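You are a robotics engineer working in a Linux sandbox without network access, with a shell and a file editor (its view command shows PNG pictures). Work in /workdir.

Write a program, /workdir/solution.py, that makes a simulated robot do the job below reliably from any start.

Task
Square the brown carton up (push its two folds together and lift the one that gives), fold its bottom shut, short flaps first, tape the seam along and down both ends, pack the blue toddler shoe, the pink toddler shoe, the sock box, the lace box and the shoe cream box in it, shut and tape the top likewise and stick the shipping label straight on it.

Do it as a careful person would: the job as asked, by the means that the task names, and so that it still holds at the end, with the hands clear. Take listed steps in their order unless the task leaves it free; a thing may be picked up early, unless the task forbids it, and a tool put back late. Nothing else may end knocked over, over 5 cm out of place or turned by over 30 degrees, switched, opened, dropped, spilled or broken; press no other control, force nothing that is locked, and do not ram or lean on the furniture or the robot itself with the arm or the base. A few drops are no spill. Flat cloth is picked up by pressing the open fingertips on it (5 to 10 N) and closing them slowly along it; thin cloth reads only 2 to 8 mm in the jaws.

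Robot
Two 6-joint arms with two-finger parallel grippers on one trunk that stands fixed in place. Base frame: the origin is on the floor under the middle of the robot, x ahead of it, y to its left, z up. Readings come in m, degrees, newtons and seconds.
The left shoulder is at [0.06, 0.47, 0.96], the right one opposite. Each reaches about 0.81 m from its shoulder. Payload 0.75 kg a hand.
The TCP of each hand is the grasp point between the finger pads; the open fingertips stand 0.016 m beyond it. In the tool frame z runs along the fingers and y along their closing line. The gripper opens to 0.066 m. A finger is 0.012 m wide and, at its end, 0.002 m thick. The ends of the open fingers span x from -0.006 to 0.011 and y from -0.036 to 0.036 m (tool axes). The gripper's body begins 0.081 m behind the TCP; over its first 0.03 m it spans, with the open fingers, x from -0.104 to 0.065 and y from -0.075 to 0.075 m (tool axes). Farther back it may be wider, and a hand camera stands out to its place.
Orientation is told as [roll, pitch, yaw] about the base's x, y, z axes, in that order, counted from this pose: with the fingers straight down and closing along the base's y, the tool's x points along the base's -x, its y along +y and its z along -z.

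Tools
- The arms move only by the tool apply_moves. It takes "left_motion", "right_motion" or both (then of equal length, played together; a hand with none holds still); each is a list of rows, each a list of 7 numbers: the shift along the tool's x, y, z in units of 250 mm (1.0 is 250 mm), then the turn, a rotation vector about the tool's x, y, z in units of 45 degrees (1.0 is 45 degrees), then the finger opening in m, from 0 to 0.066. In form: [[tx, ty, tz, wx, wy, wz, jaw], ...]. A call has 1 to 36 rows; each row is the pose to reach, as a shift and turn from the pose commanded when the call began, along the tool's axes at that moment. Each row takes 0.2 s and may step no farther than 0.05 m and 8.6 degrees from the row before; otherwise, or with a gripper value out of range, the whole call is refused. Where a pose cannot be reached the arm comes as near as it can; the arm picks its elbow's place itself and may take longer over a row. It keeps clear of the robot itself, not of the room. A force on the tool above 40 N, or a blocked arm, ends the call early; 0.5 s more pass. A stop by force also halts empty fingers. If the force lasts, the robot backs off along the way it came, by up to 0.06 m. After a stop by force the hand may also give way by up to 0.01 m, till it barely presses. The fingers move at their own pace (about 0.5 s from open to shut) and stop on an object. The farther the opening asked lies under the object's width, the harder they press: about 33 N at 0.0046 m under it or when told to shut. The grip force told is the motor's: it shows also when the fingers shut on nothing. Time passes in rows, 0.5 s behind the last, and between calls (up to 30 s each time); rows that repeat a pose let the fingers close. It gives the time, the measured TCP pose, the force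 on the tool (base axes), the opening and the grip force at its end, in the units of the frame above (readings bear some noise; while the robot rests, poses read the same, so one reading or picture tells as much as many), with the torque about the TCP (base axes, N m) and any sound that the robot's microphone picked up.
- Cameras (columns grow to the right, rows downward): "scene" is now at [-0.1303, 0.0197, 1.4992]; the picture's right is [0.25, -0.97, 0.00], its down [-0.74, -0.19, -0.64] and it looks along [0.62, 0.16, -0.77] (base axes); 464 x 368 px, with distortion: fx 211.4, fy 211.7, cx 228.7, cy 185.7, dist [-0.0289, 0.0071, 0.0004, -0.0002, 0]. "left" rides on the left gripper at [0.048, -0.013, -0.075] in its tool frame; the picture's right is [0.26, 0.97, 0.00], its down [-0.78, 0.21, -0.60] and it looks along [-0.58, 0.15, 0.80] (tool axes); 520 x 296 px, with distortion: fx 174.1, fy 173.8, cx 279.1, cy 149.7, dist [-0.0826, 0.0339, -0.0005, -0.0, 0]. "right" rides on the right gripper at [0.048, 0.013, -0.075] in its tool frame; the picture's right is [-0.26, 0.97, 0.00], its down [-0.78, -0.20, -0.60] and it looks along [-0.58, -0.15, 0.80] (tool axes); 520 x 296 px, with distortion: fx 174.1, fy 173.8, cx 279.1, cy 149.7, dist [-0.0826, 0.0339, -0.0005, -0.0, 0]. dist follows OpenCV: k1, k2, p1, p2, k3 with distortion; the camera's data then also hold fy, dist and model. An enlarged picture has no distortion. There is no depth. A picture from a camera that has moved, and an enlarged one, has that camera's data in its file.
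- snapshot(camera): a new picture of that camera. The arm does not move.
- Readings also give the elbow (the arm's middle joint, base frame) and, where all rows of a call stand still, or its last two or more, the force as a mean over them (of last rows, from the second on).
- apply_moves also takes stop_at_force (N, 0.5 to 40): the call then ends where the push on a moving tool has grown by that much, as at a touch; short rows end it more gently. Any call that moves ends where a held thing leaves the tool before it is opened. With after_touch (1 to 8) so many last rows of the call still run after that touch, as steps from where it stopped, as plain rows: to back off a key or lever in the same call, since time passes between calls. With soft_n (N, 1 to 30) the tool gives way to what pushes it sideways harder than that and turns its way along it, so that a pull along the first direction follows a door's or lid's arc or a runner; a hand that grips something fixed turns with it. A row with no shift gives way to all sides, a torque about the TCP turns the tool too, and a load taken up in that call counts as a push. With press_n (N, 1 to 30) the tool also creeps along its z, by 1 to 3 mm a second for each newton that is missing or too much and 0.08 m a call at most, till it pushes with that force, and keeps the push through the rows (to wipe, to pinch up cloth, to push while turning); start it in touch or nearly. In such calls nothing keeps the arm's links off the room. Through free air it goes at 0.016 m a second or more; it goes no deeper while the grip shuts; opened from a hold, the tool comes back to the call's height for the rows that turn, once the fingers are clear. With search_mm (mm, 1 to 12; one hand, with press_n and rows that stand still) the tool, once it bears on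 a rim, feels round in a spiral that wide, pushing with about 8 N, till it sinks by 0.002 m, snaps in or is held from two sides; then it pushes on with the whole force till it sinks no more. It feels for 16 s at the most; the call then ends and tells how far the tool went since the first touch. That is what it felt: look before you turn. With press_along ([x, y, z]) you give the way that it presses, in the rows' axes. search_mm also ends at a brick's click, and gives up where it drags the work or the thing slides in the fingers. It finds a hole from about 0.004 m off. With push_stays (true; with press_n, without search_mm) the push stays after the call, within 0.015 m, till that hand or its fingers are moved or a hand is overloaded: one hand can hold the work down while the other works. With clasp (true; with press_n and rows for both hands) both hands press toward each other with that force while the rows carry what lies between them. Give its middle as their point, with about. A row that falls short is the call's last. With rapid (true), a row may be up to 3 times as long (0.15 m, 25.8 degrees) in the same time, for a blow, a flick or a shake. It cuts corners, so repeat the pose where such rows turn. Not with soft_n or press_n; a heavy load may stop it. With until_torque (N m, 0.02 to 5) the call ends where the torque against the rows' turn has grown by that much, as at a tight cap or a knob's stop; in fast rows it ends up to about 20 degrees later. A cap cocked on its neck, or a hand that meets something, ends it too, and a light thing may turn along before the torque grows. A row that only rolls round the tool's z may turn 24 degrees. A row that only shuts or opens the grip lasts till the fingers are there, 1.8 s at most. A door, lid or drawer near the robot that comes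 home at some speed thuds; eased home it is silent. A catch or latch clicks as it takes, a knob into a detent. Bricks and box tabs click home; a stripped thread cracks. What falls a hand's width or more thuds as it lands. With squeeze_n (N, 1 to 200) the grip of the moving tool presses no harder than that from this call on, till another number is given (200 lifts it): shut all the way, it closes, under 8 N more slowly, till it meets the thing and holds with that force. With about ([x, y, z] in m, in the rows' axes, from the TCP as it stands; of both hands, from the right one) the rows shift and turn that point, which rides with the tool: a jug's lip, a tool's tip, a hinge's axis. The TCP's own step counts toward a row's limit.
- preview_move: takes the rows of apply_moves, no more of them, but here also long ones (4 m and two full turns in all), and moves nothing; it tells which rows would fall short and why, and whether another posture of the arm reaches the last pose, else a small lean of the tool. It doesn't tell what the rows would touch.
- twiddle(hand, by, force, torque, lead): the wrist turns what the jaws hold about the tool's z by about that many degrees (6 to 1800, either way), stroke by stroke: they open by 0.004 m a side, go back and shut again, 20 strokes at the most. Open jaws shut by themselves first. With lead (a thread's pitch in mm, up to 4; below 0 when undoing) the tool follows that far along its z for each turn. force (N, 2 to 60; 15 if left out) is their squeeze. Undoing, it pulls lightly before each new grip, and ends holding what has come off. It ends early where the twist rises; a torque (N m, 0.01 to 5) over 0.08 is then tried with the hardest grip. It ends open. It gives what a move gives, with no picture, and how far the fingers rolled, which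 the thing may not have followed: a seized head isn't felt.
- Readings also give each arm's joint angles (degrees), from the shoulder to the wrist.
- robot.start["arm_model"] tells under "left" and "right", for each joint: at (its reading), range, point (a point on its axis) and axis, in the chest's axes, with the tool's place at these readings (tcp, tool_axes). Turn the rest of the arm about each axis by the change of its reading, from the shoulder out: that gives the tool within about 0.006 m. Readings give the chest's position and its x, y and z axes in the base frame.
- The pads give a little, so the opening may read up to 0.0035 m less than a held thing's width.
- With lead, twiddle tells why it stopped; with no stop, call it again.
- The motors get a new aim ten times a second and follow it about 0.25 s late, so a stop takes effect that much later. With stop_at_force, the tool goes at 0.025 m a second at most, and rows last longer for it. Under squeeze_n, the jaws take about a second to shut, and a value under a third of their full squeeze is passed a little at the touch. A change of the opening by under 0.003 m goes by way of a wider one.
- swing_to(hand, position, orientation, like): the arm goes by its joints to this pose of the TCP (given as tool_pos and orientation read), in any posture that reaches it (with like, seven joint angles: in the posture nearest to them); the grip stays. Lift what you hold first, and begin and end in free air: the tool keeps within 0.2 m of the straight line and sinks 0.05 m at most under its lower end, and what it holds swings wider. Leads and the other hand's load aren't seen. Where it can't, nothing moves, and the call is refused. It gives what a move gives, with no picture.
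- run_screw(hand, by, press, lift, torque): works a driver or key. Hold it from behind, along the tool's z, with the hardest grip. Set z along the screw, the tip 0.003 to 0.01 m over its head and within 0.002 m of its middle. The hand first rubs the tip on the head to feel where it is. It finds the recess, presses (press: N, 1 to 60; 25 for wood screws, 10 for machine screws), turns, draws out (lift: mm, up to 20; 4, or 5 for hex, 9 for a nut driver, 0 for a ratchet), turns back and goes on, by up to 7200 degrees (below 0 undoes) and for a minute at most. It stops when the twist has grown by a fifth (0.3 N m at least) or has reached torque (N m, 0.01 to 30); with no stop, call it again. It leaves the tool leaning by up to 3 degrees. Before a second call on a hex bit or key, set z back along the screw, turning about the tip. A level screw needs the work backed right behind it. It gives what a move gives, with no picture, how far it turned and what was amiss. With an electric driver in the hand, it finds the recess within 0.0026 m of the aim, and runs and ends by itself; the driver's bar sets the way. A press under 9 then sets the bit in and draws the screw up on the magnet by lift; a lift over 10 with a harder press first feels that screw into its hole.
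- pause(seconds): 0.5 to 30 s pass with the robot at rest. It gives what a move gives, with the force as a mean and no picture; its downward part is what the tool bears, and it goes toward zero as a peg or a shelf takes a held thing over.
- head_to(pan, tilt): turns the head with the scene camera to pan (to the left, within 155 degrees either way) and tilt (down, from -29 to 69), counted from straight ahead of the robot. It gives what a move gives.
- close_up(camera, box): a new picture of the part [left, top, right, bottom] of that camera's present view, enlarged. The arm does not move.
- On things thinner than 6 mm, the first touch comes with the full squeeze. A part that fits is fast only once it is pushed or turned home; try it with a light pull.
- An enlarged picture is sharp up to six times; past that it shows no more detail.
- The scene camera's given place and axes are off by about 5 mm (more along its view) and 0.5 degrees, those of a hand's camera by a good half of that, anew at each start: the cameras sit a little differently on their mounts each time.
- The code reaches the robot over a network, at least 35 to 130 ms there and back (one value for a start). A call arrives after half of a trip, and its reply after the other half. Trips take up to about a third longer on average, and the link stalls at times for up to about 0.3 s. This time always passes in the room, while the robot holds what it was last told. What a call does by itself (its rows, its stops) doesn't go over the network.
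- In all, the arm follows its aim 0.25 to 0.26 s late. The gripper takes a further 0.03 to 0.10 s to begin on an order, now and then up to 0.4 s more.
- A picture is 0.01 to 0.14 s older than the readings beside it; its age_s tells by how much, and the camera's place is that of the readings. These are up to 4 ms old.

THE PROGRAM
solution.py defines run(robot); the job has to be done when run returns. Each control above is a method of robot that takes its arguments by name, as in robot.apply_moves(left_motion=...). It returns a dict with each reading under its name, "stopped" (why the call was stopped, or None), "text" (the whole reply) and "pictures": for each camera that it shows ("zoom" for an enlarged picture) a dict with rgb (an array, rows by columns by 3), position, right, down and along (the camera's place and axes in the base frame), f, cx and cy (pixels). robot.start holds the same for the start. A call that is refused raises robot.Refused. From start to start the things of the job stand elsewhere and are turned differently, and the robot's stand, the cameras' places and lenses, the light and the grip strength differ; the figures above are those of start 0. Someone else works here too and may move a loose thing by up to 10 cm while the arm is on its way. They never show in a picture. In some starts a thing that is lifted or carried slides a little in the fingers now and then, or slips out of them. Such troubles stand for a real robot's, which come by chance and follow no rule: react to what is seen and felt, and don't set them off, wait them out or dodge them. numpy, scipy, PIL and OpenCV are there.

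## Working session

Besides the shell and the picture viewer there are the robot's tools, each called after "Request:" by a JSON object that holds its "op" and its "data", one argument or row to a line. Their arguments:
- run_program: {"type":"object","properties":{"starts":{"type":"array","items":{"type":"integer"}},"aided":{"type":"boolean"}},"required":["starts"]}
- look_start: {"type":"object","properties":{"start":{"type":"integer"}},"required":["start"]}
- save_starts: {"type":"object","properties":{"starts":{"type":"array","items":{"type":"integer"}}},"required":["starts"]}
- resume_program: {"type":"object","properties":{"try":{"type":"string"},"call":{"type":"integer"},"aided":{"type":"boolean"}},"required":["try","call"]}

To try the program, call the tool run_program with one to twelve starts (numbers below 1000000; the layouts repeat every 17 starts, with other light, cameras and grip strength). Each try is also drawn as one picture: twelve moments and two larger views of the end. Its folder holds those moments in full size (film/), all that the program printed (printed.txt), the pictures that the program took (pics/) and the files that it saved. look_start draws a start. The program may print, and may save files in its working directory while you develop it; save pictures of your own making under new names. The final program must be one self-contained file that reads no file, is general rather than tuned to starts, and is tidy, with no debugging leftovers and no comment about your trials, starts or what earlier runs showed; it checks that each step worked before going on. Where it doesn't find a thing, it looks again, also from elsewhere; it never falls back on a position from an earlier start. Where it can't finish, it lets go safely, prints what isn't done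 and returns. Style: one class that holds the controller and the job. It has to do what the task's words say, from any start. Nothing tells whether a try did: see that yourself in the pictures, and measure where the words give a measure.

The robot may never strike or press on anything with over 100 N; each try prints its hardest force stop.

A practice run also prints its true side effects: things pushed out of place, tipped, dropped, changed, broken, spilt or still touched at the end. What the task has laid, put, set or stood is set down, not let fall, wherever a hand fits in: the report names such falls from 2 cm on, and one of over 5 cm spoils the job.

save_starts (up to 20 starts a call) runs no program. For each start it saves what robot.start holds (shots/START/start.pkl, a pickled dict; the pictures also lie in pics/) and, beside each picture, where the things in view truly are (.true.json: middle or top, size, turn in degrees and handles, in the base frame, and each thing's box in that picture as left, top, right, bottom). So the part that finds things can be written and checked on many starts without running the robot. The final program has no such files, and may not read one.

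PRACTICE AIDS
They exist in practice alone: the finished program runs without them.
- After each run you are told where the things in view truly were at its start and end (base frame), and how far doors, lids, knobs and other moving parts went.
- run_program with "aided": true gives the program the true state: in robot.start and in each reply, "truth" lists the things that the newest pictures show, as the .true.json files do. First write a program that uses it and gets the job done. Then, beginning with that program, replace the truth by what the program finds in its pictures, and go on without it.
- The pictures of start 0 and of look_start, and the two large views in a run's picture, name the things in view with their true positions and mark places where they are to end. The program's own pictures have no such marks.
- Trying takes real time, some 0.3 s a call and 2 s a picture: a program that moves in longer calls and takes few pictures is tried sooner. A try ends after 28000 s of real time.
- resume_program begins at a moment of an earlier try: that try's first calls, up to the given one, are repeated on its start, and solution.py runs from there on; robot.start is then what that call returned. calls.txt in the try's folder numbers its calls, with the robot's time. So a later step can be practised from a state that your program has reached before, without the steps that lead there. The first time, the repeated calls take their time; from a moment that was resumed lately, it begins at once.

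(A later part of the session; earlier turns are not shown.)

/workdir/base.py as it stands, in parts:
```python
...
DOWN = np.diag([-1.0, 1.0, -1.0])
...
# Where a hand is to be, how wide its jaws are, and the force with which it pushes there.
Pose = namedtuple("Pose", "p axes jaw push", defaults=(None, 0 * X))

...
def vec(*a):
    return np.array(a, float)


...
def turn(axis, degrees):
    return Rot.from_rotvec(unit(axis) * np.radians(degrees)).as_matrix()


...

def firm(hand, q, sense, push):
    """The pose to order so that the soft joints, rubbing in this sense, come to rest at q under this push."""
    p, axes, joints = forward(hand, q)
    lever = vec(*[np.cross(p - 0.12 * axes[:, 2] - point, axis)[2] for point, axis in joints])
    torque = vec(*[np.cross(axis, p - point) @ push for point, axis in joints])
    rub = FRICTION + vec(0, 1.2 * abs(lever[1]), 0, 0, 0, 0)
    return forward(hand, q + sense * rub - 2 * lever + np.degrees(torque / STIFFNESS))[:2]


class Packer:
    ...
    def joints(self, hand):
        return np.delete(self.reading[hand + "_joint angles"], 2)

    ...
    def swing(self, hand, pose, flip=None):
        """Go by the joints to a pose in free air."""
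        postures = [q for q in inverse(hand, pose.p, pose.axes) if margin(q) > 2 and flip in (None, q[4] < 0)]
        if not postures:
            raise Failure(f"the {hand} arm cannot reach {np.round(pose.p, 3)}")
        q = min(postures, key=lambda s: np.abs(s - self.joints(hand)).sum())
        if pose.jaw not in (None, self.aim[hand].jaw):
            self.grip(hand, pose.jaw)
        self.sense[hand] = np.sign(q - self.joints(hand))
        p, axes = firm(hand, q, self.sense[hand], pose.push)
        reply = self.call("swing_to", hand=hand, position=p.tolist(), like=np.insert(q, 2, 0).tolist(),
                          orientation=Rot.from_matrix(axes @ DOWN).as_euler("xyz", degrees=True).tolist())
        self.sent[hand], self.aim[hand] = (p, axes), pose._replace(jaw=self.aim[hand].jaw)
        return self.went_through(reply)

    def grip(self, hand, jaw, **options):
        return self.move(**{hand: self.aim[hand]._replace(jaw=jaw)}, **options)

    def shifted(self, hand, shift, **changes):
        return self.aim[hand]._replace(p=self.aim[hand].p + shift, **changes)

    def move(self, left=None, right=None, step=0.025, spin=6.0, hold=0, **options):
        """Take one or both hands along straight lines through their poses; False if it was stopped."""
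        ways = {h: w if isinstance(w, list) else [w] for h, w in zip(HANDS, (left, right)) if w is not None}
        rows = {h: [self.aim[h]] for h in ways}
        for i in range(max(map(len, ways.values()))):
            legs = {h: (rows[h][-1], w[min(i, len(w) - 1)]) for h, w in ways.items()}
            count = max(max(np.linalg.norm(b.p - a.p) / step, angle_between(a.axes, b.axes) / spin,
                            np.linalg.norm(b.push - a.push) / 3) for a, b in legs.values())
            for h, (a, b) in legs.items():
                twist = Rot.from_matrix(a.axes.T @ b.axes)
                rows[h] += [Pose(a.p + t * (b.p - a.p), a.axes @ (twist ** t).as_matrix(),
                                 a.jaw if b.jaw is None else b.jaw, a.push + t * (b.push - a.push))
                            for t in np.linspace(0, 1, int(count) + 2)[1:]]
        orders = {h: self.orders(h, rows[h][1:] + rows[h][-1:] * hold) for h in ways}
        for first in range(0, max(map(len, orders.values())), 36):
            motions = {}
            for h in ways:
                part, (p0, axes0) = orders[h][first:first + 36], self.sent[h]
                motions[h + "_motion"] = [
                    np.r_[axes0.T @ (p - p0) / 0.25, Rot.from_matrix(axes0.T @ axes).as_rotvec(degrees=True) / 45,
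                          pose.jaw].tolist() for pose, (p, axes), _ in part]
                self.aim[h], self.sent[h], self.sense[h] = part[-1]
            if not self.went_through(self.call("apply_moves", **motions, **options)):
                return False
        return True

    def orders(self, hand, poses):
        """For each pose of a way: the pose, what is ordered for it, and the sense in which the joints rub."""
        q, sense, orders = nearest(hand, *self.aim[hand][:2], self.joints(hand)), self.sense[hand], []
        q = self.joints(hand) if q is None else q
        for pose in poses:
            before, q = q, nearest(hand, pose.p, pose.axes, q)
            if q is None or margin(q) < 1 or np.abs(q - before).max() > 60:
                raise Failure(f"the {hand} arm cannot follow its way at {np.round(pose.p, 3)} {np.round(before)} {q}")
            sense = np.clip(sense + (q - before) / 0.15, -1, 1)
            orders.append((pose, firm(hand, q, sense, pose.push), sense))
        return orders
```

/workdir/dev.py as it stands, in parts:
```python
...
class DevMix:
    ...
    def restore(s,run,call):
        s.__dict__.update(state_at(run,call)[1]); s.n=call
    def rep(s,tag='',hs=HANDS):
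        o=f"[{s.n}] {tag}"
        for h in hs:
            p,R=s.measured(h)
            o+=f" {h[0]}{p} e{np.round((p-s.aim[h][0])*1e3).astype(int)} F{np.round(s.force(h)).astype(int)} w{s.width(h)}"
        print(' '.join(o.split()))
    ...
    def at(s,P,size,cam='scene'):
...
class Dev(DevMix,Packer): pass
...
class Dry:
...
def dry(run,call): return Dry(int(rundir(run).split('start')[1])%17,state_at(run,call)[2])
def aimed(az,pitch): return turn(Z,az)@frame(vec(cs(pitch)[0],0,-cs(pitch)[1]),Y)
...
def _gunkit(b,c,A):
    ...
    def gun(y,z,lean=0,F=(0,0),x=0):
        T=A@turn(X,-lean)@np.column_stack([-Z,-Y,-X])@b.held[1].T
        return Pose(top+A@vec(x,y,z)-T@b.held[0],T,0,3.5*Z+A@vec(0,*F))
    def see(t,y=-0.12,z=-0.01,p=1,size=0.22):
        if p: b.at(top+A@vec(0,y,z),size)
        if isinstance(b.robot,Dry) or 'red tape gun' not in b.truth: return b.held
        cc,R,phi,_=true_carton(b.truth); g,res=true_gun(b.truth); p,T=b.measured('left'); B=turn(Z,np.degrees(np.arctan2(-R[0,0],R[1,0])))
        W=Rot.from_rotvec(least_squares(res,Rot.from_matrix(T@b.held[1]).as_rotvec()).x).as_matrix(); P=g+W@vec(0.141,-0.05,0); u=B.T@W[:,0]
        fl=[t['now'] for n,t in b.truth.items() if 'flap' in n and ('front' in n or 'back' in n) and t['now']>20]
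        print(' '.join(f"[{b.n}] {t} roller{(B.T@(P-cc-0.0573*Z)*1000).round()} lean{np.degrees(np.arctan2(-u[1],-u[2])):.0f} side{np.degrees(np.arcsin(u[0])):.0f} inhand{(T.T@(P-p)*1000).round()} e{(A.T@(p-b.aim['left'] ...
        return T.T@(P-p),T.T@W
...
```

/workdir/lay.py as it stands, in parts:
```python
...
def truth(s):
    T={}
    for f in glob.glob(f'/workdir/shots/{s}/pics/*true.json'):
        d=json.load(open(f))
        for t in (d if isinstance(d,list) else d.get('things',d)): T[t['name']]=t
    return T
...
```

Request:
{"op": "resume_program", "data": {
  "try": "033_start14",
  "call": 135,
  "aided": true
}}

```text
start 14: the program ran to its end; ended at 252 s after 16 calls; force stops 0; side effects: pk carton back bottom is still touched; picture: runs/034_start14/film.png
truly, at the start (base frame, m): blue toddler shoe middle [0.444, -0.457, 0.781], turned 1.0 degrees; brown carton inside top [0.405, 0.13, 0.828], turned -90.0 degrees; pink toddler shoe middle [0.594, -0.331, 0.781], turned -108.0 degrees; sock box middle [0.459, -0.301, 0.756], turned 68.0 degrees; lace box middle [0.327, -0.352, 0.752], turned -81.0 degrees; shoe cream box middle [0.485, -0.392, 0.757], turned -89.0 degrees; shipping label middle [0.685, 0.235, 0.815], turned -90.0 degrees; brown carton back bottom flap middle [0.356, -0.04, 0.752], turned to 0.0 degrees (shut 90.0, open 0.0); brown carton front bottom flap middle [0.356, 0.13, 0.742], turned to 0.0 degrees (shut 90.0, open 0.0); brown carton right wall middle [0.455, -0.08, 0.745], turned to 2.0 degrees (shut 90.0, open 0.0); brown carton right bottom flap middle [0.36, -0.08, 0.745], turned to -0.0 degrees (shut 90.0, open 0.0); brown carton left bottom flap middle [0.36, 0.17, 0.749], turned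 to 0.0 degrees (shut 90.0, open 0.0); brown carton back wall middle [0.455, -0.04, 0.752], turned to 178.0 degrees (shut 90.0, open 0.0); brown carton left wall middle [0.455, 0.17, 0.749], turned to 2.0 degrees (shut 90.0, open 0.0); brown carton back top flap middle [0.554, -0.04, 0.752], turned to 0.0 degrees (shut 90.0, open 0.0); brown carton front top flap middle [0.554, 0.13, 0.742], turned to 0.0 degrees (shut 90.0, open 0.0)
truly, at the end (base frame, m): brown carton middle [0.298, 0.173, 0.881], turned -134.0 degrees; blue toddler shoe middle [0.444, -0.457, 0.781], turned 1.0 degrees; brown carton inside top [0.361, 0.113, 0.931], turned -134.0 degrees; pink toddler shoe middle [0.594, -0.331, 0.781], turned -108.0 degrees; sock box middle [0.459, -0.301, 0.756], turned 68.0 degrees; lace box middle [0.327, -0.352, 0.752], turned -81.0 degrees; shoe cream box middle [0.485, -0.392, 0.757], turned -89.0 degrees; shipping label middle [0.685, 0.235, 0.815], turned -90.0 degrees; brown carton back bottom flap middle [0.388, 0.078, 0.937], turned to 90.3 degrees (shut 90.0, open 0.0); brown carton back wall middle [0.419, 0.048, 0.881], turned to 92.3 degrees (shut 90.0, open 0.0); brown carton right bottom flap middle [0.301, 0.049, 0.933], turned to 90.0 degrees (shut 90.0, open 0.0); brown carton front bottom flap middle [0.329, 0.143, 0.937], turned to 90.2 degrees (shut 90.0, open 0.0); brown carton left bottom flap middle [0.416, 0.172, 0.933], turned to 90.0 degrees (shut 90.0, open 0.0); brown carton right wall middle [0.27, 0.019, 0.881], turned to 87.7 degrees (shut 90.0, open 0.0); brown carton left wall middle [0.447, 0.201, 0.881], turned to 87.7 degrees (shut 90.0, open 0.0); brown carton back top flap middle [0.419, 0.048, 0.783], turned to 0.0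 degrees (shut 90.0, open 0.0)
truly, parts that move: brown carton back bottom flap turns from 90 (shut) to 0 (open) degrees: 0 at the start, 0 to 90.3 on the way, 90.3 at the end; brown carton front bottom flap turns from 90 (shut) to 0 (open) degrees: 0 at the start, 0 to 90.3 on the way, 90.2 at the end; brown carton right wall turns from 90 (shut) to 0 (open) degrees: 2 at the start, 2 to 87.7 on the way, 87.7 at the end; brown carton right bottom flap turns from 90 (shut) to 0 (open) degrees: -0 at the start, -0 to 90 on the way, 90 at the end; brown carton left bottom flap turns from 90 (shut) to 0 (open) degrees: 0 at the start, 0 to 90 on the way, 90 at the end; brown carton back wall turns from 90 (shut) to 0 (open) degrees: 178 at the start, 92.3 to 178 on the way, 92.3 at the end; brown carton left wall turns from 90 (shut) to 0 (open) degrees: 2 at the start, 2 to 87.7 on the way, 87.7 at the end; brown carton back top flap turns from 90 (shut) to 0 (open) degrees: 0 at the start, -0.4 to 0 on the way, 0 at the end
[135] l[0.583 0.312 1.001] e[ -4 -12 -3] F[ 2 1 -2] w0.0221 r[0.406 0.055 0.956] e[1 1 7] F[ 0 1 17] w0.0
[135]  c[0.358 0.11  0.881] yaw-44 ax[ 0.  0. -1.] bbf=90 bw=92 fbf=90 lbf=90 lw=88 rbf=90 rw=88
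[136] pull roller[ -1 172 -80] lean53 side-1 inhand[148 31 152] e[ 1 -0 -9] F[ 1 0 -7] M[ 0.4 -0.1 -0 ] w0.0221 box[0 0 0] [90.3, 90.3]
!! 137 heard snap
[137] pull roller[ -4 196 -81] lean45 side-1 inhand[150 34 153] e[ 0 2 -9] F[ 1 2 -7] M[ 0.3 -0.1 -0 ] w0.0221 box[0 0 0] [90.3, 90.2]
[138] pull roller[ -4 217 -80] lean36 side-2 inhand[151 35 155] e[ 1 2 -8] F[ 5 7 -3] M[ 0.2 -0.1 0 ] w0.0221 box[0 0 0] [90.3, 90.2]
[139] pull roller[ -3 239 -78] lean26 side-2 inhand[152 36 157] e[ 1 2 -7] F[ 5 6 -3] M[ 0.2 -0.1 0 ] w0.0221 box[0 0 0] [90.3, 90.2]
[140] pull roller[ -2 262 -77] lean16 side-2 inhand[153 37 160] e[ 1 2 -5] F[ 6 5 -3] M[ 0.2 -0.1 0 ] w0.0221 box[ 0 0 -0] [90.3, 90.2]
[148]  bbf=90 bw=92 fbf=90 lbf=90 rbf=90 rw=88 gun[0.472, 0.411, 0.769] y11 t0
```

```bash
cd /workdir && python3 mont.py - 3 420 'g:pics/*zoom.png'
```

```text
/workdir/runs/034_start14 3 (336, 1260, 3)
```

View /workdir/pics/a.png

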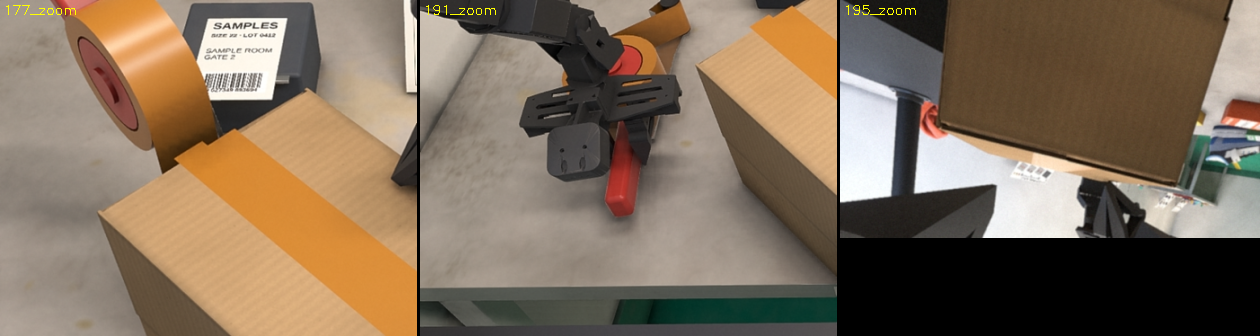

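```bash
cd /workdir && cp solution.py exp34.py
python3 - <<'E'
import re
s=open('base.py').read()
s=s.replace('''Pose = namedtuple("Pose", "p axes jaw push", defaults=(None, 0 * X))''','''Pose = namedtuple("Pose", "p axes jaw push twist", defaults=(None, 0 * X, 0 * X))''')
s=s.replace("def firm(hand, q, sense, push):","def firm(hand, q, sense, pose):")
s=s.replace("torque = vec(*[np.cross(axis, p - point) @ push for point, axis in joints])","torque = vec(*[axis @ (np.cross(p - point, pose.push) + pose.twist) for point, axis in joints])")
s=s.replace("self.sense[hand], pose.push)","self.sense[hand], pose)").replace("sense, pose.push), sense","sense, pose), sense")
s=s.replace("a.push + t * (b.push - a.push))","a.push + t * (b.push - a.push),\n                                 a.twist + t * (b.twist - a.twist))").replace("twist = Rot.from_matrix(a.axes.T","change = Rot.from_matrix(a.axes.T").replace("(twist ** t)","(change ** t)")
open('base.py','w').write(s)
s=open('dev.py').read()
s=s.replace("T,0,3.5*Z+A@vec(0,*F))","T,0,3.5*Z+A@vec(0,*F),np.cross(T@b.held[0],A@vec(0,*F)+1.5*Z))")
open('dev.py','w').write(s)
E
cat > solution.py <<'E'
import sys
sys.path.insert(0,'/workdir')
from dev import *
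AT=33,130
def run(robot):
    b=Dev(robot); b.restore(*AT); b.aim={h:Pose(*a) for h,a in b.aim.items()}
    c,A=b.see('',0); top=c+0.0573*Z; gun,see=b.gunkit(c,A)
    b.move(left=[gun(0.12,0.025,58),gun(0.15,0.02,62),gun(0.155,0.0,65)],step=0.006); b.held=see('free',p=0)
    b.move(left=[gun(0.155,-0.008,65),gun(0.141,-0.008,65)],step=0.005); see('touch',p=0)
    z=-0.008
    for F in (2,3,4,5,6,8):
        b.move(left=gun(0.141,z,65,F=(-F,0)),step=0.005); z-=0.011
        b.move(left=gun(0.141,z,65,F=(-F,0)),step=0.005); see(F,p=0)
    for l in (55,45,38):
        b.move(left=gun(0.141,z,l,F=(-7,0)),step=0.005); see(l,p=0)
    b.at(top+A@vec(0,0.13,0),0.3)
if __name__=='__main__': run(dry(*AT))
E
python3 solution.py | tail -1
```

```text
!! 147 heard rip, rip
```

Request:
{"op": "resume_program", "data": {
  "try": "033_start14",
  "call": 130,
  "aided": true
}}

```text
start 14: the program ran to its end; ended at 237 s after 19 calls; force stops 0; side effects: pk carton back bottom is still touched; pk gun is still touched; picture: runs/035_start14/film.png
truly, at the start (base frame, m): blue toddler shoe middle [0.444, -0.457, 0.781], turned 1.0 degrees; brown carton inside top [0.405, 0.13, 0.828], turned -90.0 degrees; pink toddler shoe middle [0.594, -0.331, 0.781], turned -108.0 degrees; sock box middle [0.459, -0.301, 0.756], turned 68.0 degrees; lace box middle [0.327, -0.352, 0.752], turned -81.0 degrees; shoe cream box middle [0.485, -0.392, 0.757], turned -89.0 degrees; shipping label middle [0.685, 0.235, 0.815], turned -90.0 degrees; brown carton back bottom flap middle [0.356, -0.04, 0.752], turned to 0.0 degrees (shut 90.0, open 0.0); brown carton front bottom flap middle [0.356, 0.13, 0.742], turned to 0.0 degrees (shut 90.0, open 0.0); brown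 carton right wall middle [0.455, -0.08, 0.745], turned to 2.0 degrees (shut 90.0, open 0.0); brown carton right bottom flap middle [0.36, -0.08, 0.745], turned to -0.0 degrees (shut 90.0, open 0.0); brown carton left bottom flap middle [0.36, 0.17, 0.749], turned to 0.0 degrees (shut 90.0, open 0.0); brown carton back wall middle [0.455, -0.04, 0.752], turned to 178.0 degrees (shut 90.0, open 0.0); brown carton left wall middle [0.455, 0.17, 0.749], turned to 2.0 degrees (shut 90.0, open 0.0); brown carton back top flap middle [0.554, -0.04, 0.752], turned to 0.0 degrees (shut 90.0, open 0.0); brown carton front top flap middle [0.554, 0.13, 0.742], turned to 0.0 degrees (shut 90.0, open 0.0)
truly, at the end (base frame, m): brown carton middle [0.298, 0.173, 0.881], turned -134.0 degrees; blue toddler shoe middle [0.444, -0.457, 0.781], turned 1.0 degrees; brown carton inside top [0.361, 0.113, 0.931], turned -134.0 degrees; pink toddler shoe middle [0.594, -0.331, 0.781], turned -108.0 degrees; sock box middle [0.459, -0.301, 0.756], turned 68.0 degrees; lace box middle [0.327, -0.352, 0.752], turned -81.0 degrees; shoe cream box middle [0.485, -0.392, 0.757], turned -89.0 degrees; shipping label middle [0.685, 0.235, 0.815], turned -90.0 degrees; brown carton back bottom flap middle [0.387, 0.078, 0.937], turned to 90.3 degrees (shut 90.0, open 0.0); brown carton back wall middle [0.418, 0.048, 0.881], turned to 92.3 degrees (shut 90.0, open 0.0); brown carton right bottom flap middle [0.301, 0.049, 0.933], turned to 90.0 degrees (shut 90.0, open 0.0); red tape gun middle [0.496, 0.251, 1.0], turned -139.0 degrees; brown carton front bottom flap middle [0.329, 0.143, 0.937], turned to 90.2 degrees (shut 90.0, open 0.0); brown carton left bottom flap middle [0.415,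 0.171, 0.933], turned to 90.0 degrees (shut 90.0, open 0.0); brown carton right wall middle [0.27, 0.019, 0.881], turned to 87.7 degrees (shut 90.0, open 0.0); brown carton left wall middle [0.447, 0.201, 0.881], turned to 87.7 degrees (shut 90.0, open 0.0)
truly, parts that move: brown carton back bottom flap turns from 90 (shut) to 0 (open) degrees: 0 at the start, 0 to 90.3 on the way, 90.3 at the end; brown carton front bottom flap turns from 90 (shut) to 0 (open) degrees: 0 at the start, 0 to 90.3 on the way, 90.2 at the end; brown carton right wall turns from 90 (shut) to 0 (open) degrees: 2 at the start, 2 to 87.7 on the way, 87.7 at the end; brown carton right bottom flap turns from 90 (shut) to 0 (open) degrees: -0 at the start, -0 to 90 on the way, 90 at the end; brown carton left bottom flap turns from 90 (shut) to 0 (open) degrees: 0 at the start, 0 to 90 on the way, 90 at the end; brown carton back wall turns from 90 (shut) to 0 (open) degrees: 178 at the start, 92.3 to 178 on the way, 92.3 at the end; brown carton left wall turns from 90 (shut) to 0 (open) degrees: 2 at the start, 2 to 87.7 on the way, 87.7 at the end; brown carton back top flap turns from 90 (shut) to 0 (open) degrees: 0 at the start, -0.4 to 0 on the way, -0 at the end
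[130] l[0.565 0.306 1.093] e[ 3 6 -6] F[-6 -1 -1] w0.0218 r[0.406 0.056 0.956] e[1 2 7] F[ 0 1 17] w0.0
[130]  c[0.358 0.11  0.881] yaw-44 ax[ 0.  0. -1.] bbf=90 bw=92 fbf=90 lbf=90 lw=88 rbf=90 rw=88
[131] free roller[ -8 159 -7] lean63 side-1 inhand[151 24 151] e[-0 -1 -8] F[-2 -4 -4] M[ 0.4 0.1 -0 ] w0.0216 box[0 0 0] [90.3, 90.3]
[132] touch roller[ 3 142 -13] lean65 side0 inhand[149 23 153] e[ 2 1 -6] F[ 7 9 -4] M[ 0.3 -0 -0 ] w0.0216 box[0 0 0] [90.3, 90.3]
[134] 2 roller[ -0 141 -27] lean64 side-1 inhand[150 26 150] e[ 2 -2 -7] F[ 2 5 -3] M[ 0.6 -0 -0.1] w0.0218 box[0 0 0] [90.3, 90.2]
[136] 3 roller[ -2 141 -35] lean64 side-2 inhand[150 28 148] e[ 1 -4 -3] F[ 1 2 -2] M[ 0.6 -0 -0.1] w0.0218 box[0 0 0] [90.3, 90.2]
[138] 4 roller[ -0 141 -47] lean63 side-1 inhand[148 31 150] e[ 1 -6 -2] F[ 0 4 -2] M[ 0.7 -0 -0.1] w0.0221 box[0 0 0] [90.3, 90.2]
[140] 5 roller[ -2 141 -57] lean63 side-3 inhand[150 32 147] e[ 3 -6 -1] F[-1 4 -2] M[ 0.7 -0 -0 ] w0.0221 box[0 0 0] [90.3, 90.2]
[142] 6 roller[ -2 141 -72] lean62 side-3 inhand[148 38 147] e[ 4 -10 -2] F[-0 4 -2] M[ 0.7 -0.1 -0 ] w0.0227 box[0 0 0] [90.3, 90.2]
[144] 8 roller[ -6 142 -89] lean60 side-4 inhand[149 46 144] e[ 5 -14 -2] F[ 0 5 -2] M[ 1 -0 -0.2] w0.0229 box[0 0 0] [90.3, 90.2]
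[145] 55 roller[ -7 141 -92] lean51 side-5 inhand[150 48 145] e[ 5 -13 -7] F[ 7 9 -5] M[ 0.7 -0.1 -0.1] w0.0231 box[0 0 0] [90.3, 90.2]
[146] 45 roller[ -3 151 -87] lean41 side-3 inhand[149 51 147] e[ 3 -6 -3] F[ 5 11 -2] M[ 0.5 -0.1 0 ] w0.0231 box[0 0 0] [90.3, 90.2]
[147] 38 roller[ -3 159 -83] lean35 side-3 inhand[152 51 148] e[1 2 2] F[ 4 13 0] M[ 0.7 -0.1 -0.1] w0.0231 box[0 0 0] [90.3, 90.2]
```

```bash
cd /workdir && python3 lay.py && python3 - <<'E'
from lay import truth
for s in range(17):
    T=truth(s); g=T.get('red tape gun'); c=T['brown carton inside']; l=T.get('shipping label')
    print(s,'carton',[round(c['top'][0]+0.05,2),round(c['top'][1],2)],round(c['yaw']),'gun',g and ([round(x,2) for x in g['centre'][:2]],round(g['yaw'])),'label',l and ([round(x,2) for x in l['centre'][:2]],round(l['yaw'])))
E
```

```text
0 carton [0.4, 0.4] -81 gun None label ([0.69, 0.45], -61)
1 carton [0.4, 0.19] -88 gun None label ([0.6, 0.22], -90)
2 carton [0.36, 0.22] -85 gun None label ([0.67, 0.3], -53)
3 carton [0.34, 0.21] -85 gun ([0.48, 0.43], -2) label ([0.7, 0.3], -104)
4 carton [0.37, 0.29] -113 gun None label ([0.58, 0.34], -102)
5 carton [0.35, 0.15] -100 gun None label ([0.61, 0.23], -89)
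6 carton [0.34, 0.26] -81 gun None label ([0.69, 0.28], -53)
7 carton [0.36, 0.24] -79 gun None label ([0.65, 0.35], -121)
8 carton [0.47, 0.28] -100 gun None label ([0.7, 0.33], -101)
9 carton [0.35, 0.17] -90 gun None label ([0.65, 0.25], -70)
10 carton [0.4, 0.26] -93 gun None label ([0.58, 0.34], -90)
11 carton [0.35, 0.31] -82 gun ([0.44, 0.58], 22) label ([0.73, 0.33], -84)
12 carton [0.52, 0.22] -96 gun None label ([0.76, 0.3], -58)
13 carton [0.39, 0.1] -67 gun None label ([0.72, 0.23], -125)
14 carton [0.46, 0.13] -90 gun None label ([0.69, 0.23], -90)
15 carton [0.53, 0.26] -105 gun None label ([0.74, 0.3], -70)
16 carton [0.44, 0.28] -117 gun None label ([0.71, 0.28], -81)
```

View /workdir/pics/a.png

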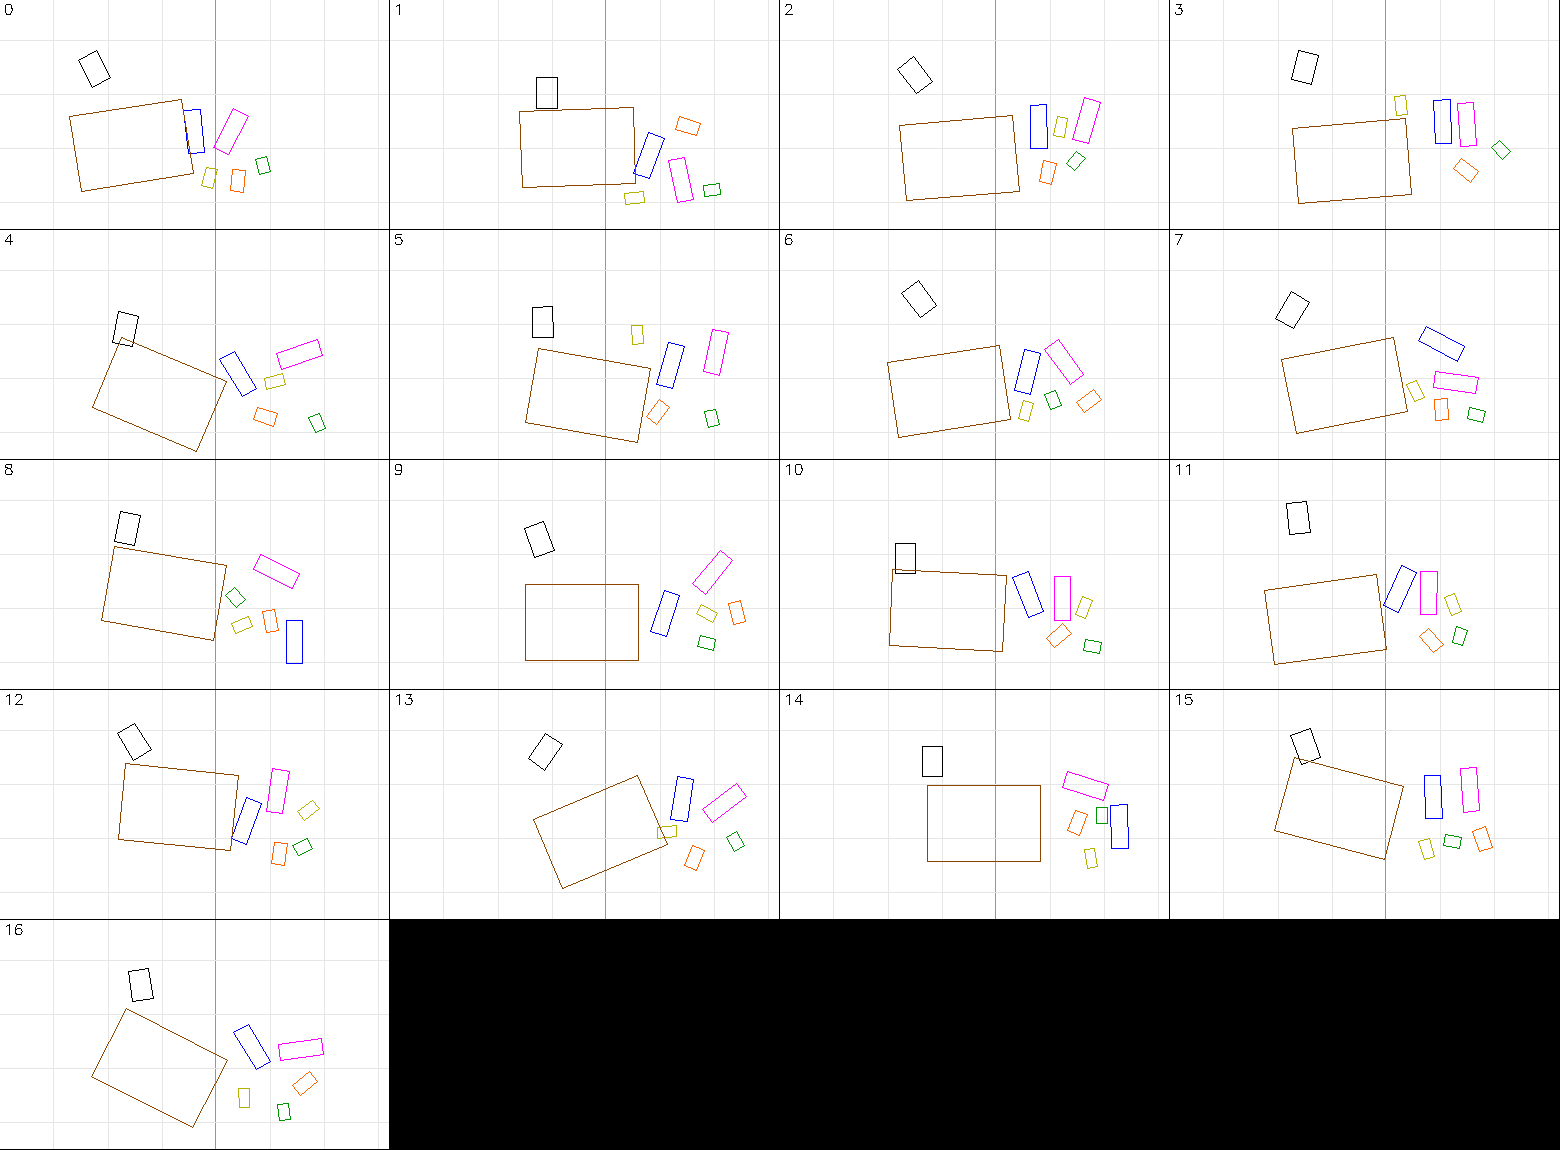

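```bash
cd /workdir
sed -i 's/s.__dict__.update(state_at(run,call)\[1\]); s.n=call/s.__dict__.update(state_at(run,call)[1]); s.n=call; s.aim={h:Pose(*a) for h,a in s.aim.items()}/' dev.py
cat > solution.py <<'E'
import sys
sys.path.insert(0,'/workdir')
from dev import *
AT=26,88
def run(robot):
    b=Dev(robot); b.restore(*AT)
    c,A=b.see('',0); top=c+0.0573*Z; gun,see=b.gunkit(c,A)
    NOSE=vec(0.1535,-0.05,-0.029); GRIP=vec(-0.043,-0.018,-0.009); K=turn(Z,180)@DOWN
    N0=vec(0.474,0.409,0.769)+turn(Z,10)@NOSE
    def tilt(N,yaw,pitch,jaw=0,F=1.5):
        R=turn(Z,yaw)@turn(Y,pitch); return Pose(N+R@(GRIP-NOSE),R@K,jaw,F*Z)
    b.swing('left',tilt(N0+0.2*Z,10,0,0.05,0),flip=False)
    b.move(left=tilt(N0+0.05*Z,10,0,0.05,0)); b.move(left=tilt(N0,10,0,0.05,0),step=0.01); b.grip('left',0); b.rep('grip',['left'])
    b.held=(K.T@(vec(0.141,-0.05,0)-GRIP),K.T)
    M=vec(0.46,0.42,0.74); G=vec(0.46,0.42,0.85)
    b.move(left=[tilt(N0,10,20),tilt(M+turn(Z,10)@vec(0.09,0,0),10,45)],step=0.015); b.at(G,0.6); b.tg('45')
    b.move(left=[tilt(M+turn(Z,a)@vec(r,0,0),a,p) for a,p,r in ((40,48,0.08),(70,50,0.07),(100,55,0.06),(136,70,0),(136,90,-0.03))],step=0.015); b.at(G,0.6); b.tg('90'); print(b.joints('left').round())
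    b.move(left=b.shifted('left',0.23*Z,push=3.5*Z))
    b.move(left=[gun(0,0.05,-10),gun(-0.17,0.05,-40)]); b.held=see('over',size=0.5)
    L=-48
    b.move(left=gun(-0.165,-0.055,L)); b.held=see('pre',p=0); print(b.joints('left').round())
    b.move(left=gun(-0.141,-0.055,L),step=0.005); see('touch',p=0)
    z=-0.055
    for F in (4,6,8,9):
        b.move(left=gun(-0.141,z,L,F=(F,0)),step=0.005); z+=0.012
        b.move(left=gun(-0.141,z,L,F=(F,0)),step=0.005); see(F,p=F>8)
    if isinstance(robot,Dry):
        for y,z,l in ((-0.14,0.02,-30),(0,0.02,20),(0.14,0.02,70),(0.14,-0.06,85)): b.move(left=gun(y,z,l)); print(b.joints('left').round())
if __name__=='__main__': run(dry(*AT))
E
python3 solution.py 2>&1| tail -9
```

```text
  File "/workdir/solution.py", line 19, in run
    b.move(left=[gun(0,0.05,-10),gun(-0.17,0.05,-40)]); b.held=see('over',size=0.5)
    ~~~~~~^^^^^^^^^^^^^^^^^^^^^^^^^^^^^^^^^^^^^^^^^^^^
  File "/workdir/base.py", line 176, in move
    orders = {h: self.orders(h, rows[h][1:] + rows[h][-1:] * hold) for h in ways}
                 ~~~~~~~~~~~^^^^^^^^^^^^^^^^^^^^^^^^^^^^^^^^^^^^^^
  File "/workdir/base.py", line 196, in orders
    raise Failure(f"the {hand} arm cannot follow its way at {np.round(pose.p, 3)} {np.round(before)} {q}")
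base.Failure: the left arm cannot follow its way at [0.361 0.17  1.165] [  40.  -24.  132.  167.   18. -174.] [ 45.651 -22.552 131.032   5.02  -18.548 -11.427]
```

```bash
cd /workdir && python3 - <<'E'
s=open('solution.py').read()
s=s.replace("""    b.move(left=b.shifted('left',0.23*Z,push=3.5*Z))
    b.move(left=[gun(0,0.05,-10),gun(-0.17,0.05,-40)])""","""    b.move(left=[b.shifted('left',0.26*Z,push=3.5*Z),gun(0.12,0.1,0)]); print(b.joints('left').round())
    b.swing('left',gun(0.05,0.1,0),flip=True); see('flip',p=0)
    b.move(left=gun(-0.17,0.05,-40))""")
open('solution.py','w').write(s)
E
python3 solution.py 2>&1| tail -12
```

```text
[88] l[0.356 0.268 1.029] e[-1 0 -1] F[ 0 0 -2] w0.0655 r[0.388 0.116 0.956] e[1 0 7] F[ 2 2 12] w0.0659
[88]  c[0.357 0.112 0.881] yaw-44 ax[ 0.  0. -1.] bbf=90 bw=92 fbf=90 lbf=90 lw=88 rbf=90 rw=88
  swing l [  12    7   99    0   72 -157]
[93] grip l[0.427 0.385 0.755] e[-8 1 -5] F[ 0 0 -2] w0.0
[ -14.   20.  144.  121.   81. -166.]
[  37.  -16.  113.  137.   11. -137.]
  swing l [ 50 -15 113  40 -10 -40]
[ 99.  36.  93.  66. -63. -94.]
[ 93.  15. 100.  70. -53. -87.]
[ 47. -13. 126.   8. -25.  13.]
[  0.  14. 113. -57. -55. 112.]
[ -2.  34. 112. -51. -67. 111.]
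```

Request:
{"op": "resume_program", "data": {
  "try": "026_start14",
  "call": 88,
  "aided": true
}}

```text
start 14: the program crashed; ended at 166 s after 12 calls; force stops 0; side effects: pk carton back bottom is still touched; pk carton front bottom is still touched; pk gun is still touched; picture: runs/036_start14/film.png
truly, at the start (base frame, m): blue toddler shoe middle [0.444, -0.457, 0.781], turned 1.0 degrees; brown carton inside top [0.405, 0.13, 0.828], turned -90.0 degrees; pink toddler shoe middle [0.594, -0.331, 0.781], turned -108.0 degrees; sock box middle [0.459, -0.301, 0.756], turned 68.0 degrees; lace box middle [0.327, -0.352, 0.752], turned -81.0 degrees; shoe cream box middle [0.485, -0.392, 0.757], turned -89.0 degrees; shipping label middle [0.685, 0.235, 0.815], turned -90.0 degrees; brown carton back bottom flap middle [0.356, -0.04, 0.752], turned to 0.0 degrees (shut 90.0, open 0.0); brown carton front bottom flap middle [0.356, 0.13, 0.742], turned to 0.0 degrees (shut 90.0, open 0.0); brown carton right wall middle [0.455, -0.08, 0.745], turned to 2.0 degrees (shut 90.0, open 0.0); brown carton right bottom flap middle [0.36, -0.08, 0.745], turned to -0.0 degrees (shut 90.0, open 0.0); brown carton left bottom flap middle [0.36, 0.17, 0.749], turned to 0.0 degrees (shut 90.0, open 0.0); brown carton back wall middle [0.455, -0.04, 0.752], turned to 178.0 degrees (shut 90.0, open 0.0); brown carton left wall middle [0.455, 0.17, 0.749], turned to 2.0 degrees (shut 90.0, open 0.0); brown carton back top flap middle [0.554, -0.04, 0.752], turned to 0.0 degrees (shut 90.0, open 0.0); brown carton front top flap middle [0.554, 0.13, 0.742], turned to 0.0 degrees (shut 90.0, open 0.0)
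truly, at the end (base frame, m): brown carton middle [0.297, 0.174, 0.881], turned -134.0 degrees; blue toddler shoe middle [0.444, -0.457, 0.781], turned 1.0 degrees; brown carton inside top [0.359, 0.114, 0.931], turned -134.0 degrees; pink toddler shoe middle [0.594, -0.331, 0.781], turned -108.0 degrees; sock box middle [0.459, -0.301, 0.756], turned 68.0 degrees; lace box middle [0.327, -0.352, 0.752], turned -81.0 degrees; shoe cream box middle [0.485, -0.392, 0.757], turned -89.0 degrees; shipping label middle [0.685, 0.235, 0.815], turned -90.0 degrees; brown carton back bottom flap middle [0.386, 0.079, 0.937], turned to 90.3 degrees (shut 90.0, open 0.0); brown carton left bottom flap middle [0.414, 0.173, 0.933], turned to 90.0 degrees (shut 90.0, open 0.0); brown carton front bottom flap middle [0.328, 0.144, 0.937], turned to 89.8 degrees (shut 90.0, open 0.0); red tape gun middle [0.413, 0.174, 1.157], turned 128.0 degrees; brown carton back wall middle [0.417, 0.049, 0.881], turned to 92.3 degrees (shut 90.0, open 0.0); brown carton right bottom flap middle [0.3, 0.05, 0.933], turned to 90.0 degrees (shut 90.0, open 0.0); brown carton left wall middle [0.445, 0.203, 0.881], turned to 87.7 degrees (shut 90.0, open 0.0); brown carton right wall middle [0.269, 0.02, 0.881], turned to 87.7 degrees (shut 90.0, open 0.0)
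truly, parts that move: brown carton back bottom flap turns from 90 (shut) to 0 (open) degrees: 0 at the start, 0 to 90.3 on the way, 90.3 at the end; brown carton front bottom flap turns from 90 (shut) to 0 (open) degrees: 0 at the start, 0 to 89.9 on the way, 89.8 at the end; brown carton right wall turns from 90 (shut) to 0 (open) degrees: 2 at the start, 2 to 87.7 on the way, 87.7 at the end; brown carton right bottom flap turns from 90 (shut) to 0 (open) degrees: -0 at the start, -0 to 90 on the way, 90 at the end; brown carton left bottom flap turns from 90 (shut) to 0 (open) degrees: 0 at the start, 0 to 90 on the way, 90 at the end; brown carton back wall turns from 90 (shut) to 0 (open) degrees: 178 at the start, 92.3 to 178 on the way, 92.3 at the end; brown carton left wall turns from 90 (shut) to 0 (open) degrees: 2 at the start, 2 to 87.7 on the way, 87.7 at the end; brown carton back top flap turns from 90 (shut) to 0 (open) degrees: 0 at the start, 0 to 0 on the way, 0 at the end
[88] l[0.355 0.268 1.029] e[-2 0 -1] F[ 0 -1 -3] w0.0655 r[0.388 0.116 0.956] e[1 0 7] F[ 2 2 12] w0.0659
[88]  c[0.357 0.112 0.881] yaw-44 ax[ 0.  0. -1.] bbf=90 bw=92 fbf=90 lbf=90 lw=88 rbf=90 rw=88
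[93] grip l[0.434 0.386 0.758] e[-1 2 -2] F[-1 0 4] w0.0227
[96] 45 roller[0.591 0.429 0.765] u[ 0.73 0.07 -0.68] w[0.66 0.2 0.72] inhand[206. 44. -26.] [ 2. -7. 177.] fit0
[98] 90 roller[0.444 0.477 0.756] u[-0.16 0.21 -0.96] w[-0.73 0.63 0.26] inhand[185. 61. -64.] [ 24. -5. 176.] fit0
[ -13.   19.  143.  121.   80. -165.]
[  36.  -16.  114.  135.   12. -137.]
Traceback (most recent call last):
  File "solution.py", line 19, in run
    b.swing('left',gun(0.05,0.1,0),flip=True); see('flip',p=0)
    ~~~~~~~^^^^^^^^^^^^^^^^^^^^^^^^^^^^^^^^^^
  File "/workdir/base.py", line 151, in swing
    reply = self.call("swing_to", hand=hand, position=p.tolist(), like=np.insert(q, 2, 0).tolist(),
  File "/workdir/dev.py", line 9, in call
    r=super().call(name,**k); s.n+=1
  File "/workdir/base.py", line 115, in call
    reply = getattr(self.robot, name)(**arguments)
Refused: it found no way there; nothing moved
```

```bash
cd /workdir && python3 mont.py - 3 420 'g:pics/*zoom.png'
```

```text
/workdir/runs/036_start14 3 (336, 1260, 3)
```

View /workdir/pics/a.png

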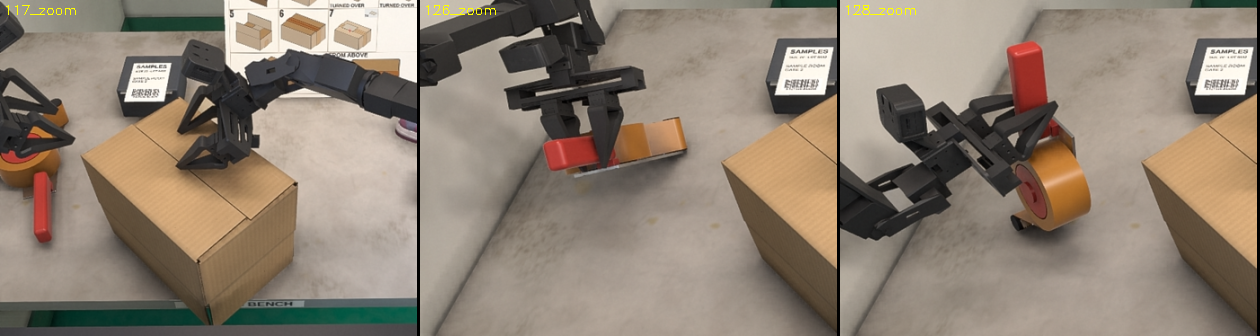

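```bash
cd /workdir && cat > solution.py <<'E'
import sys
sys.path.insert(0,'/workdir')
from dev import *
AT=26,88
def run(robot):
    b=Dev(robot); b.restore(*AT)
    c,A=b.see('',0); top=c+0.0573*Z; gun,see=b.gunkit(c,A)
    GRIP=vec(-0.036,-0.018,-0.009); K=turn(Z,180)@DOWN; T=turn(Z,10)@K
    H=vec(0.474,0.409,0.769)+turn(Z,10)@GRIP
    b.swing('left',Pose(H+0.2*Z,T,0.05),flip=False)
    b.move(left=Pose(H+0.06*Z,T)); b.move(left=Pose(H,T),step=0.01); b.grip('left',0); b.rep('grip',['left']); b.at(H,0.25)
    b.held=(K.T@(vec(0.141,-0.05,0)-GRIP),K.T); b.tg('grip')
    P=vec(0.42,0.39,1.08); az=np.degrees(np.arctan2(P[1]-0.47,P[0]-0.06)); W=3.5*Z
    b.move(left=[Pose(H+0.2*Z,T,0,W),Pose(P,T,0,W)]); b.tg('lift')
    b.move(left=[Pose(P,turn(Z,80)@T,0,W),Pose(P,aimed(az,90),0,W)])
    Q=vec(0.06,0.47,1.04)+turn(Z,az)@X*0.46
    b.move(left=[Pose(Q,aimed(az,45),0,W),Pose(Q,aimed(az,-5),0,W)]); b.at(Q-0.07*Z,0.5); b.tg('level'); print(b.joints('left').round())
    for s in (16,11,8):
        b.grip('left',0,squeeze_n=s,hold=5); b.tg(s)
    b.grip('left',0,squeeze_n=200,hold=3); b.at(Q-0.07*Z,0.5); b.held=b.tg('tight') or b.held
    b.move(left=[b.shifted('left',0.1*Z),gun(0.14,0.04,20),gun(0,0.04,-20),gun(-0.17,0.04,-45)]); b.held=see('over',size=0.5)
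    L=-55
    b.move(left=gun(-0.165,-0.055,L)); b.held=see('pre',p=0); print(b.joints('left').round())
    b.move(left=gun(-0.141,-0.055,L),step=0.005); see('touch',p=0)
    z=-0.055
    for F in (3,5,7,9):
        b.move(left=gun(-0.141,z,L,F=(F,0)),step=0.005); z+=0.012
        b.move(left=gun(-0.141,z,L,F=(F,0)),step=0.005); see(F,p=F>8)
if __name__=='__main__': run(dry(*AT))
E
python3 solution.py 2>&1| tail -4
```

```text
  swing l [  12    8   98    0   73 -157]
[93] grip l[0.434 0.386 0.755] e[-8 1 -5] F[ 0 0 -2] w0.0
[ 13.   2. 139.   1. -57.  -0.]
[  99.   39.   89.   66.  -64. -100.]
```

Request:
{"op": "resume_program", "data": {
  "try": "026_start14",
  "call": 88,
  "aided": true
}}

```text
start 14: the program crashed; ended at 173 s after 16 calls; force stops 0; side effects: pk carton back bottom is still touched; pk carton front bottom is still touched; pk gun is still touched; picture: runs/037_start14/film.png
truly, at the start (base frame, m): blue toddler shoe middle [0.444, -0.457, 0.781], turned 1.0 degrees; brown carton inside top [0.405, 0.13, 0.828], turned -90.0 degrees; pink toddler shoe middle [0.594, -0.331, 0.781], turned -108.0 degrees; sock box middle [0.459, -0.301, 0.756], turned 68.0 degrees; lace box middle [0.327, -0.352, 0.752], turned -81.0 degrees; shoe cream box middle [0.485, -0.392, 0.757], turned -89.0 degrees; shipping label middle [0.685, 0.235, 0.815], turned -90.0 degrees; brown carton back bottom flap middle [0.356, -0.04, 0.752], turned to 0.0 degrees (shut 90.0, open 0.0); brown carton front bottom flap middle [0.356, 0.13, 0.742], turned to 0.0 degrees (shut 90.0, open 0.0); brown carton right wall middle [0.455, -0.08, 0.745], turned to 2.0 degrees (shut 90.0, open 0.0); brown carton right bottom flap middle [0.36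, -0.08, 0.745], turned to -0.0 degrees (shut 90.0, open 0.0); brown carton left bottom flap middle [0.36, 0.17, 0.749], turned to 0.0 degrees (shut 90.0, open 0.0); brown carton back wall middle [0.455, -0.04, 0.752], turned to 178.0 degrees (shut 90.0, open 0.0); brown carton left wall middle [0.455, 0.17, 0.749], turned to 2.0 degrees (shut 90.0, open 0.0); brown carton back top flap middle [0.554, -0.04, 0.752], turned to 0.0 degrees (shut 90.0, open 0.0); brown carton front top flap middle [0.554, 0.13, 0.742], turned to 0.0 degrees (shut 90.0, open 0.0)
truly, at the end (base frame, m): brown carton middle [0.297, 0.174, 0.881], turned -134.0 degrees; blue toddler shoe middle [0.444, -0.457, 0.781], turned 1.0 degrees; brown carton inside top [0.359, 0.114, 0.931], turned -134.0 degrees; pink toddler shoe middle [0.594, -0.331, 0.781], turned -108.0 degrees; sock box middle [0.459, -0.301, 0.756], turned 68.0 degrees; lace box middle [0.327, -0.352, 0.752], turned -81.0 degrees; shoe cream box middle [0.485, -0.392, 0.757], turned -89.0 degrees; shipping label middle [0.685, 0.235, 0.815], turned -90.0 degrees; brown carton back bottom flap middle [0.386, 0.079, 0.937], turned to 90.3 degrees (shut 90.0, open 0.0); brown carton front bottom flap middle [0.328, 0.144, 0.937], turned to 89.7 degrees (shut 90.0, open 0.0); brown carton left bottom flap middle [0.414, 0.173, 0.933], turned to 90.0 degrees (shut 90.0, open 0.0); red tape gun middle [0.541, 0.372, 0.956], turned -6.0 degrees; brown carton back wall middle [0.417, 0.049, 0.881], turned to 92.3 degrees (shut 90.0, open 0.0); brown carton right bottom flap middle [0.3, 0.05, 0.933], turned to 90.0 degrees (shut 90.0, open 0.0); brown carton left wall middle [0.445, 0.203, 0.881], turned to 87.7 degrees (shut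 90.0, open 0.0); brown carton right wall middle [0.269, 0.02, 0.881], turned to 87.7 degrees (shut 90.0, open 0.0)
truly, parts that move: brown carton back bottom flap turns from 90 (shut) to 0 (open) degrees: 0 at the start, 0 to 90.3 on the way, 90.3 at the end; brown carton front bottom flap turns from 90 (shut) to 0 (open) degrees: 0 at the start, 0 to 89.9 on the way, 89.7 at the end; brown carton right wall turns from 90 (shut) to 0 (open) degrees: 2 at the start, 2 to 87.7 on the way, 87.7 at the end; brown carton right bottom flap turns from 90 (shut) to 0 (open) degrees: -0 at the start, -0 to 90 on the way, 90 at the end; brown carton left bottom flap turns from 90 (shut) to 0 (open) degrees: 0 at the start, 0 to 90 on the way, 90 at the end; brown carton back wall turns from 90 (shut) to 0 (open) degrees: 178 at the start, 92.3 to 178 on the way, 92.3 at the end; brown carton left wall turns from 90 (shut) to 0 (open) degrees: 2 at the start, 2 to 87.7 on the way, 87.7 at the end; brown carton back top flap turns from 90 (shut) to 0 (open) degrees: 0 at the start, 0 to 0 on the way, 0 at the end
[88] l[0.355 0.268 1.029] e[-2 0 -1] F[ 0 -1 -3] w0.0655 r[0.388 0.116 0.956] e[1 0 7] F[ 2 2 12] w0.0659
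[88]  c[0.357 0.112 0.881] yaw-44 ax[ 0.  0. -1.] bbf=90 bw=92 fbf=90 lbf=90 lw=88 rbf=90 rw=88
[93] grip l[0.442 0.386 0.758] e[ 0 1 -2] F[1 0 3] w0.0229
[95] grip roller[0.646 0.416 0.769] u[0.96 0.28 0. ] w[-0. 0. 1.] inhand[206. 5. -10.] [ 0. 0. -173.] fit0
[96] lift roller[0.553 0.371 0.905] u[ 0.59 0.05 -0.8 ] w[0.79 0.15 0.59] inhand[129. 42. 169.] [-79. -3. 159.] fit0
[99] level roller[0.691 0.398 0.887] u[ 0.76 -0.12 -0.64] w[-0.64 0.08 -0.77] inhand[162. 68. 160.] [-70. -7. 164.] fit0
[ 12.   3. 139.  -0. -55.   0.]
[100] 16 roller[0.595 0.414 0.824] u[ 0.3 -0.04 -0.95] w[-0.95 0.08 -0.31] inhand[218. 60. 57.] [-21. -12. 178.] fit0
[101] 11 roller[0.598 0.413 0.825] u[ 0.31 -0.04 -0.95] w[-0.94 0.16 -0.31] inhand[216. 61. 61.] [-21. -4. 178.] fit0
[102] 8 roller[0.581 0.417 0.819] u[ 0.22 -0.03 -0.97] w[-0.96 0.17 -0.22] inhand[221. 60. 44.] [-14. -4. 179.] fit1
[104] tight roller[0.583 0.416 0.819] u[ 0.23 -0.03 -0.97] w[-0.95 0.2 -0.23] inhand[220. 60. 47.] [-14. -1. 178.] fit0
Traceback (most recent call last):
  File "solution.py", line 21, in run
    b.move(left=[b.shifted('left',0.1*Z),gun(0.14,0.04,20),gun(0,0.04,-20),gun(-0.17,0.04,-45)]); b.held=see('over',size=0.5)
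    ~~~~~~^^^^^^^^^^^^^^^^^^^^^^^^^^^^^^^^^^^^^^^^^^^^^^^^^^^^^^^^^^^^^^^^^^^^^^^^^^^^^^^^^^^^^^
  File "/workdir/base.py", line 176, in move
    orders = {h: self.orders(h, rows[h][1:] + rows[h][-1:] * hold) for h in ways}
                 ~~~~~~~~~~~^^^^^^^^^^^^^^^^^^^^^^^^^^^^^^^^^^^^^^
  File "/workdir/base.py", line 196, in orders
    raise Failure(f"the {hand} arm cannot follow its way at {np.round(pose.p, 3)} {np.round(before)} {q}")
base.Failure: the left arm cannot follow its way at [0.36  0.133 1.19 ] [  45.  -20.  117. -159.   -2.  164.] [ 50.851 -19.412 117.275 -77.825   5.873  79.764]
```

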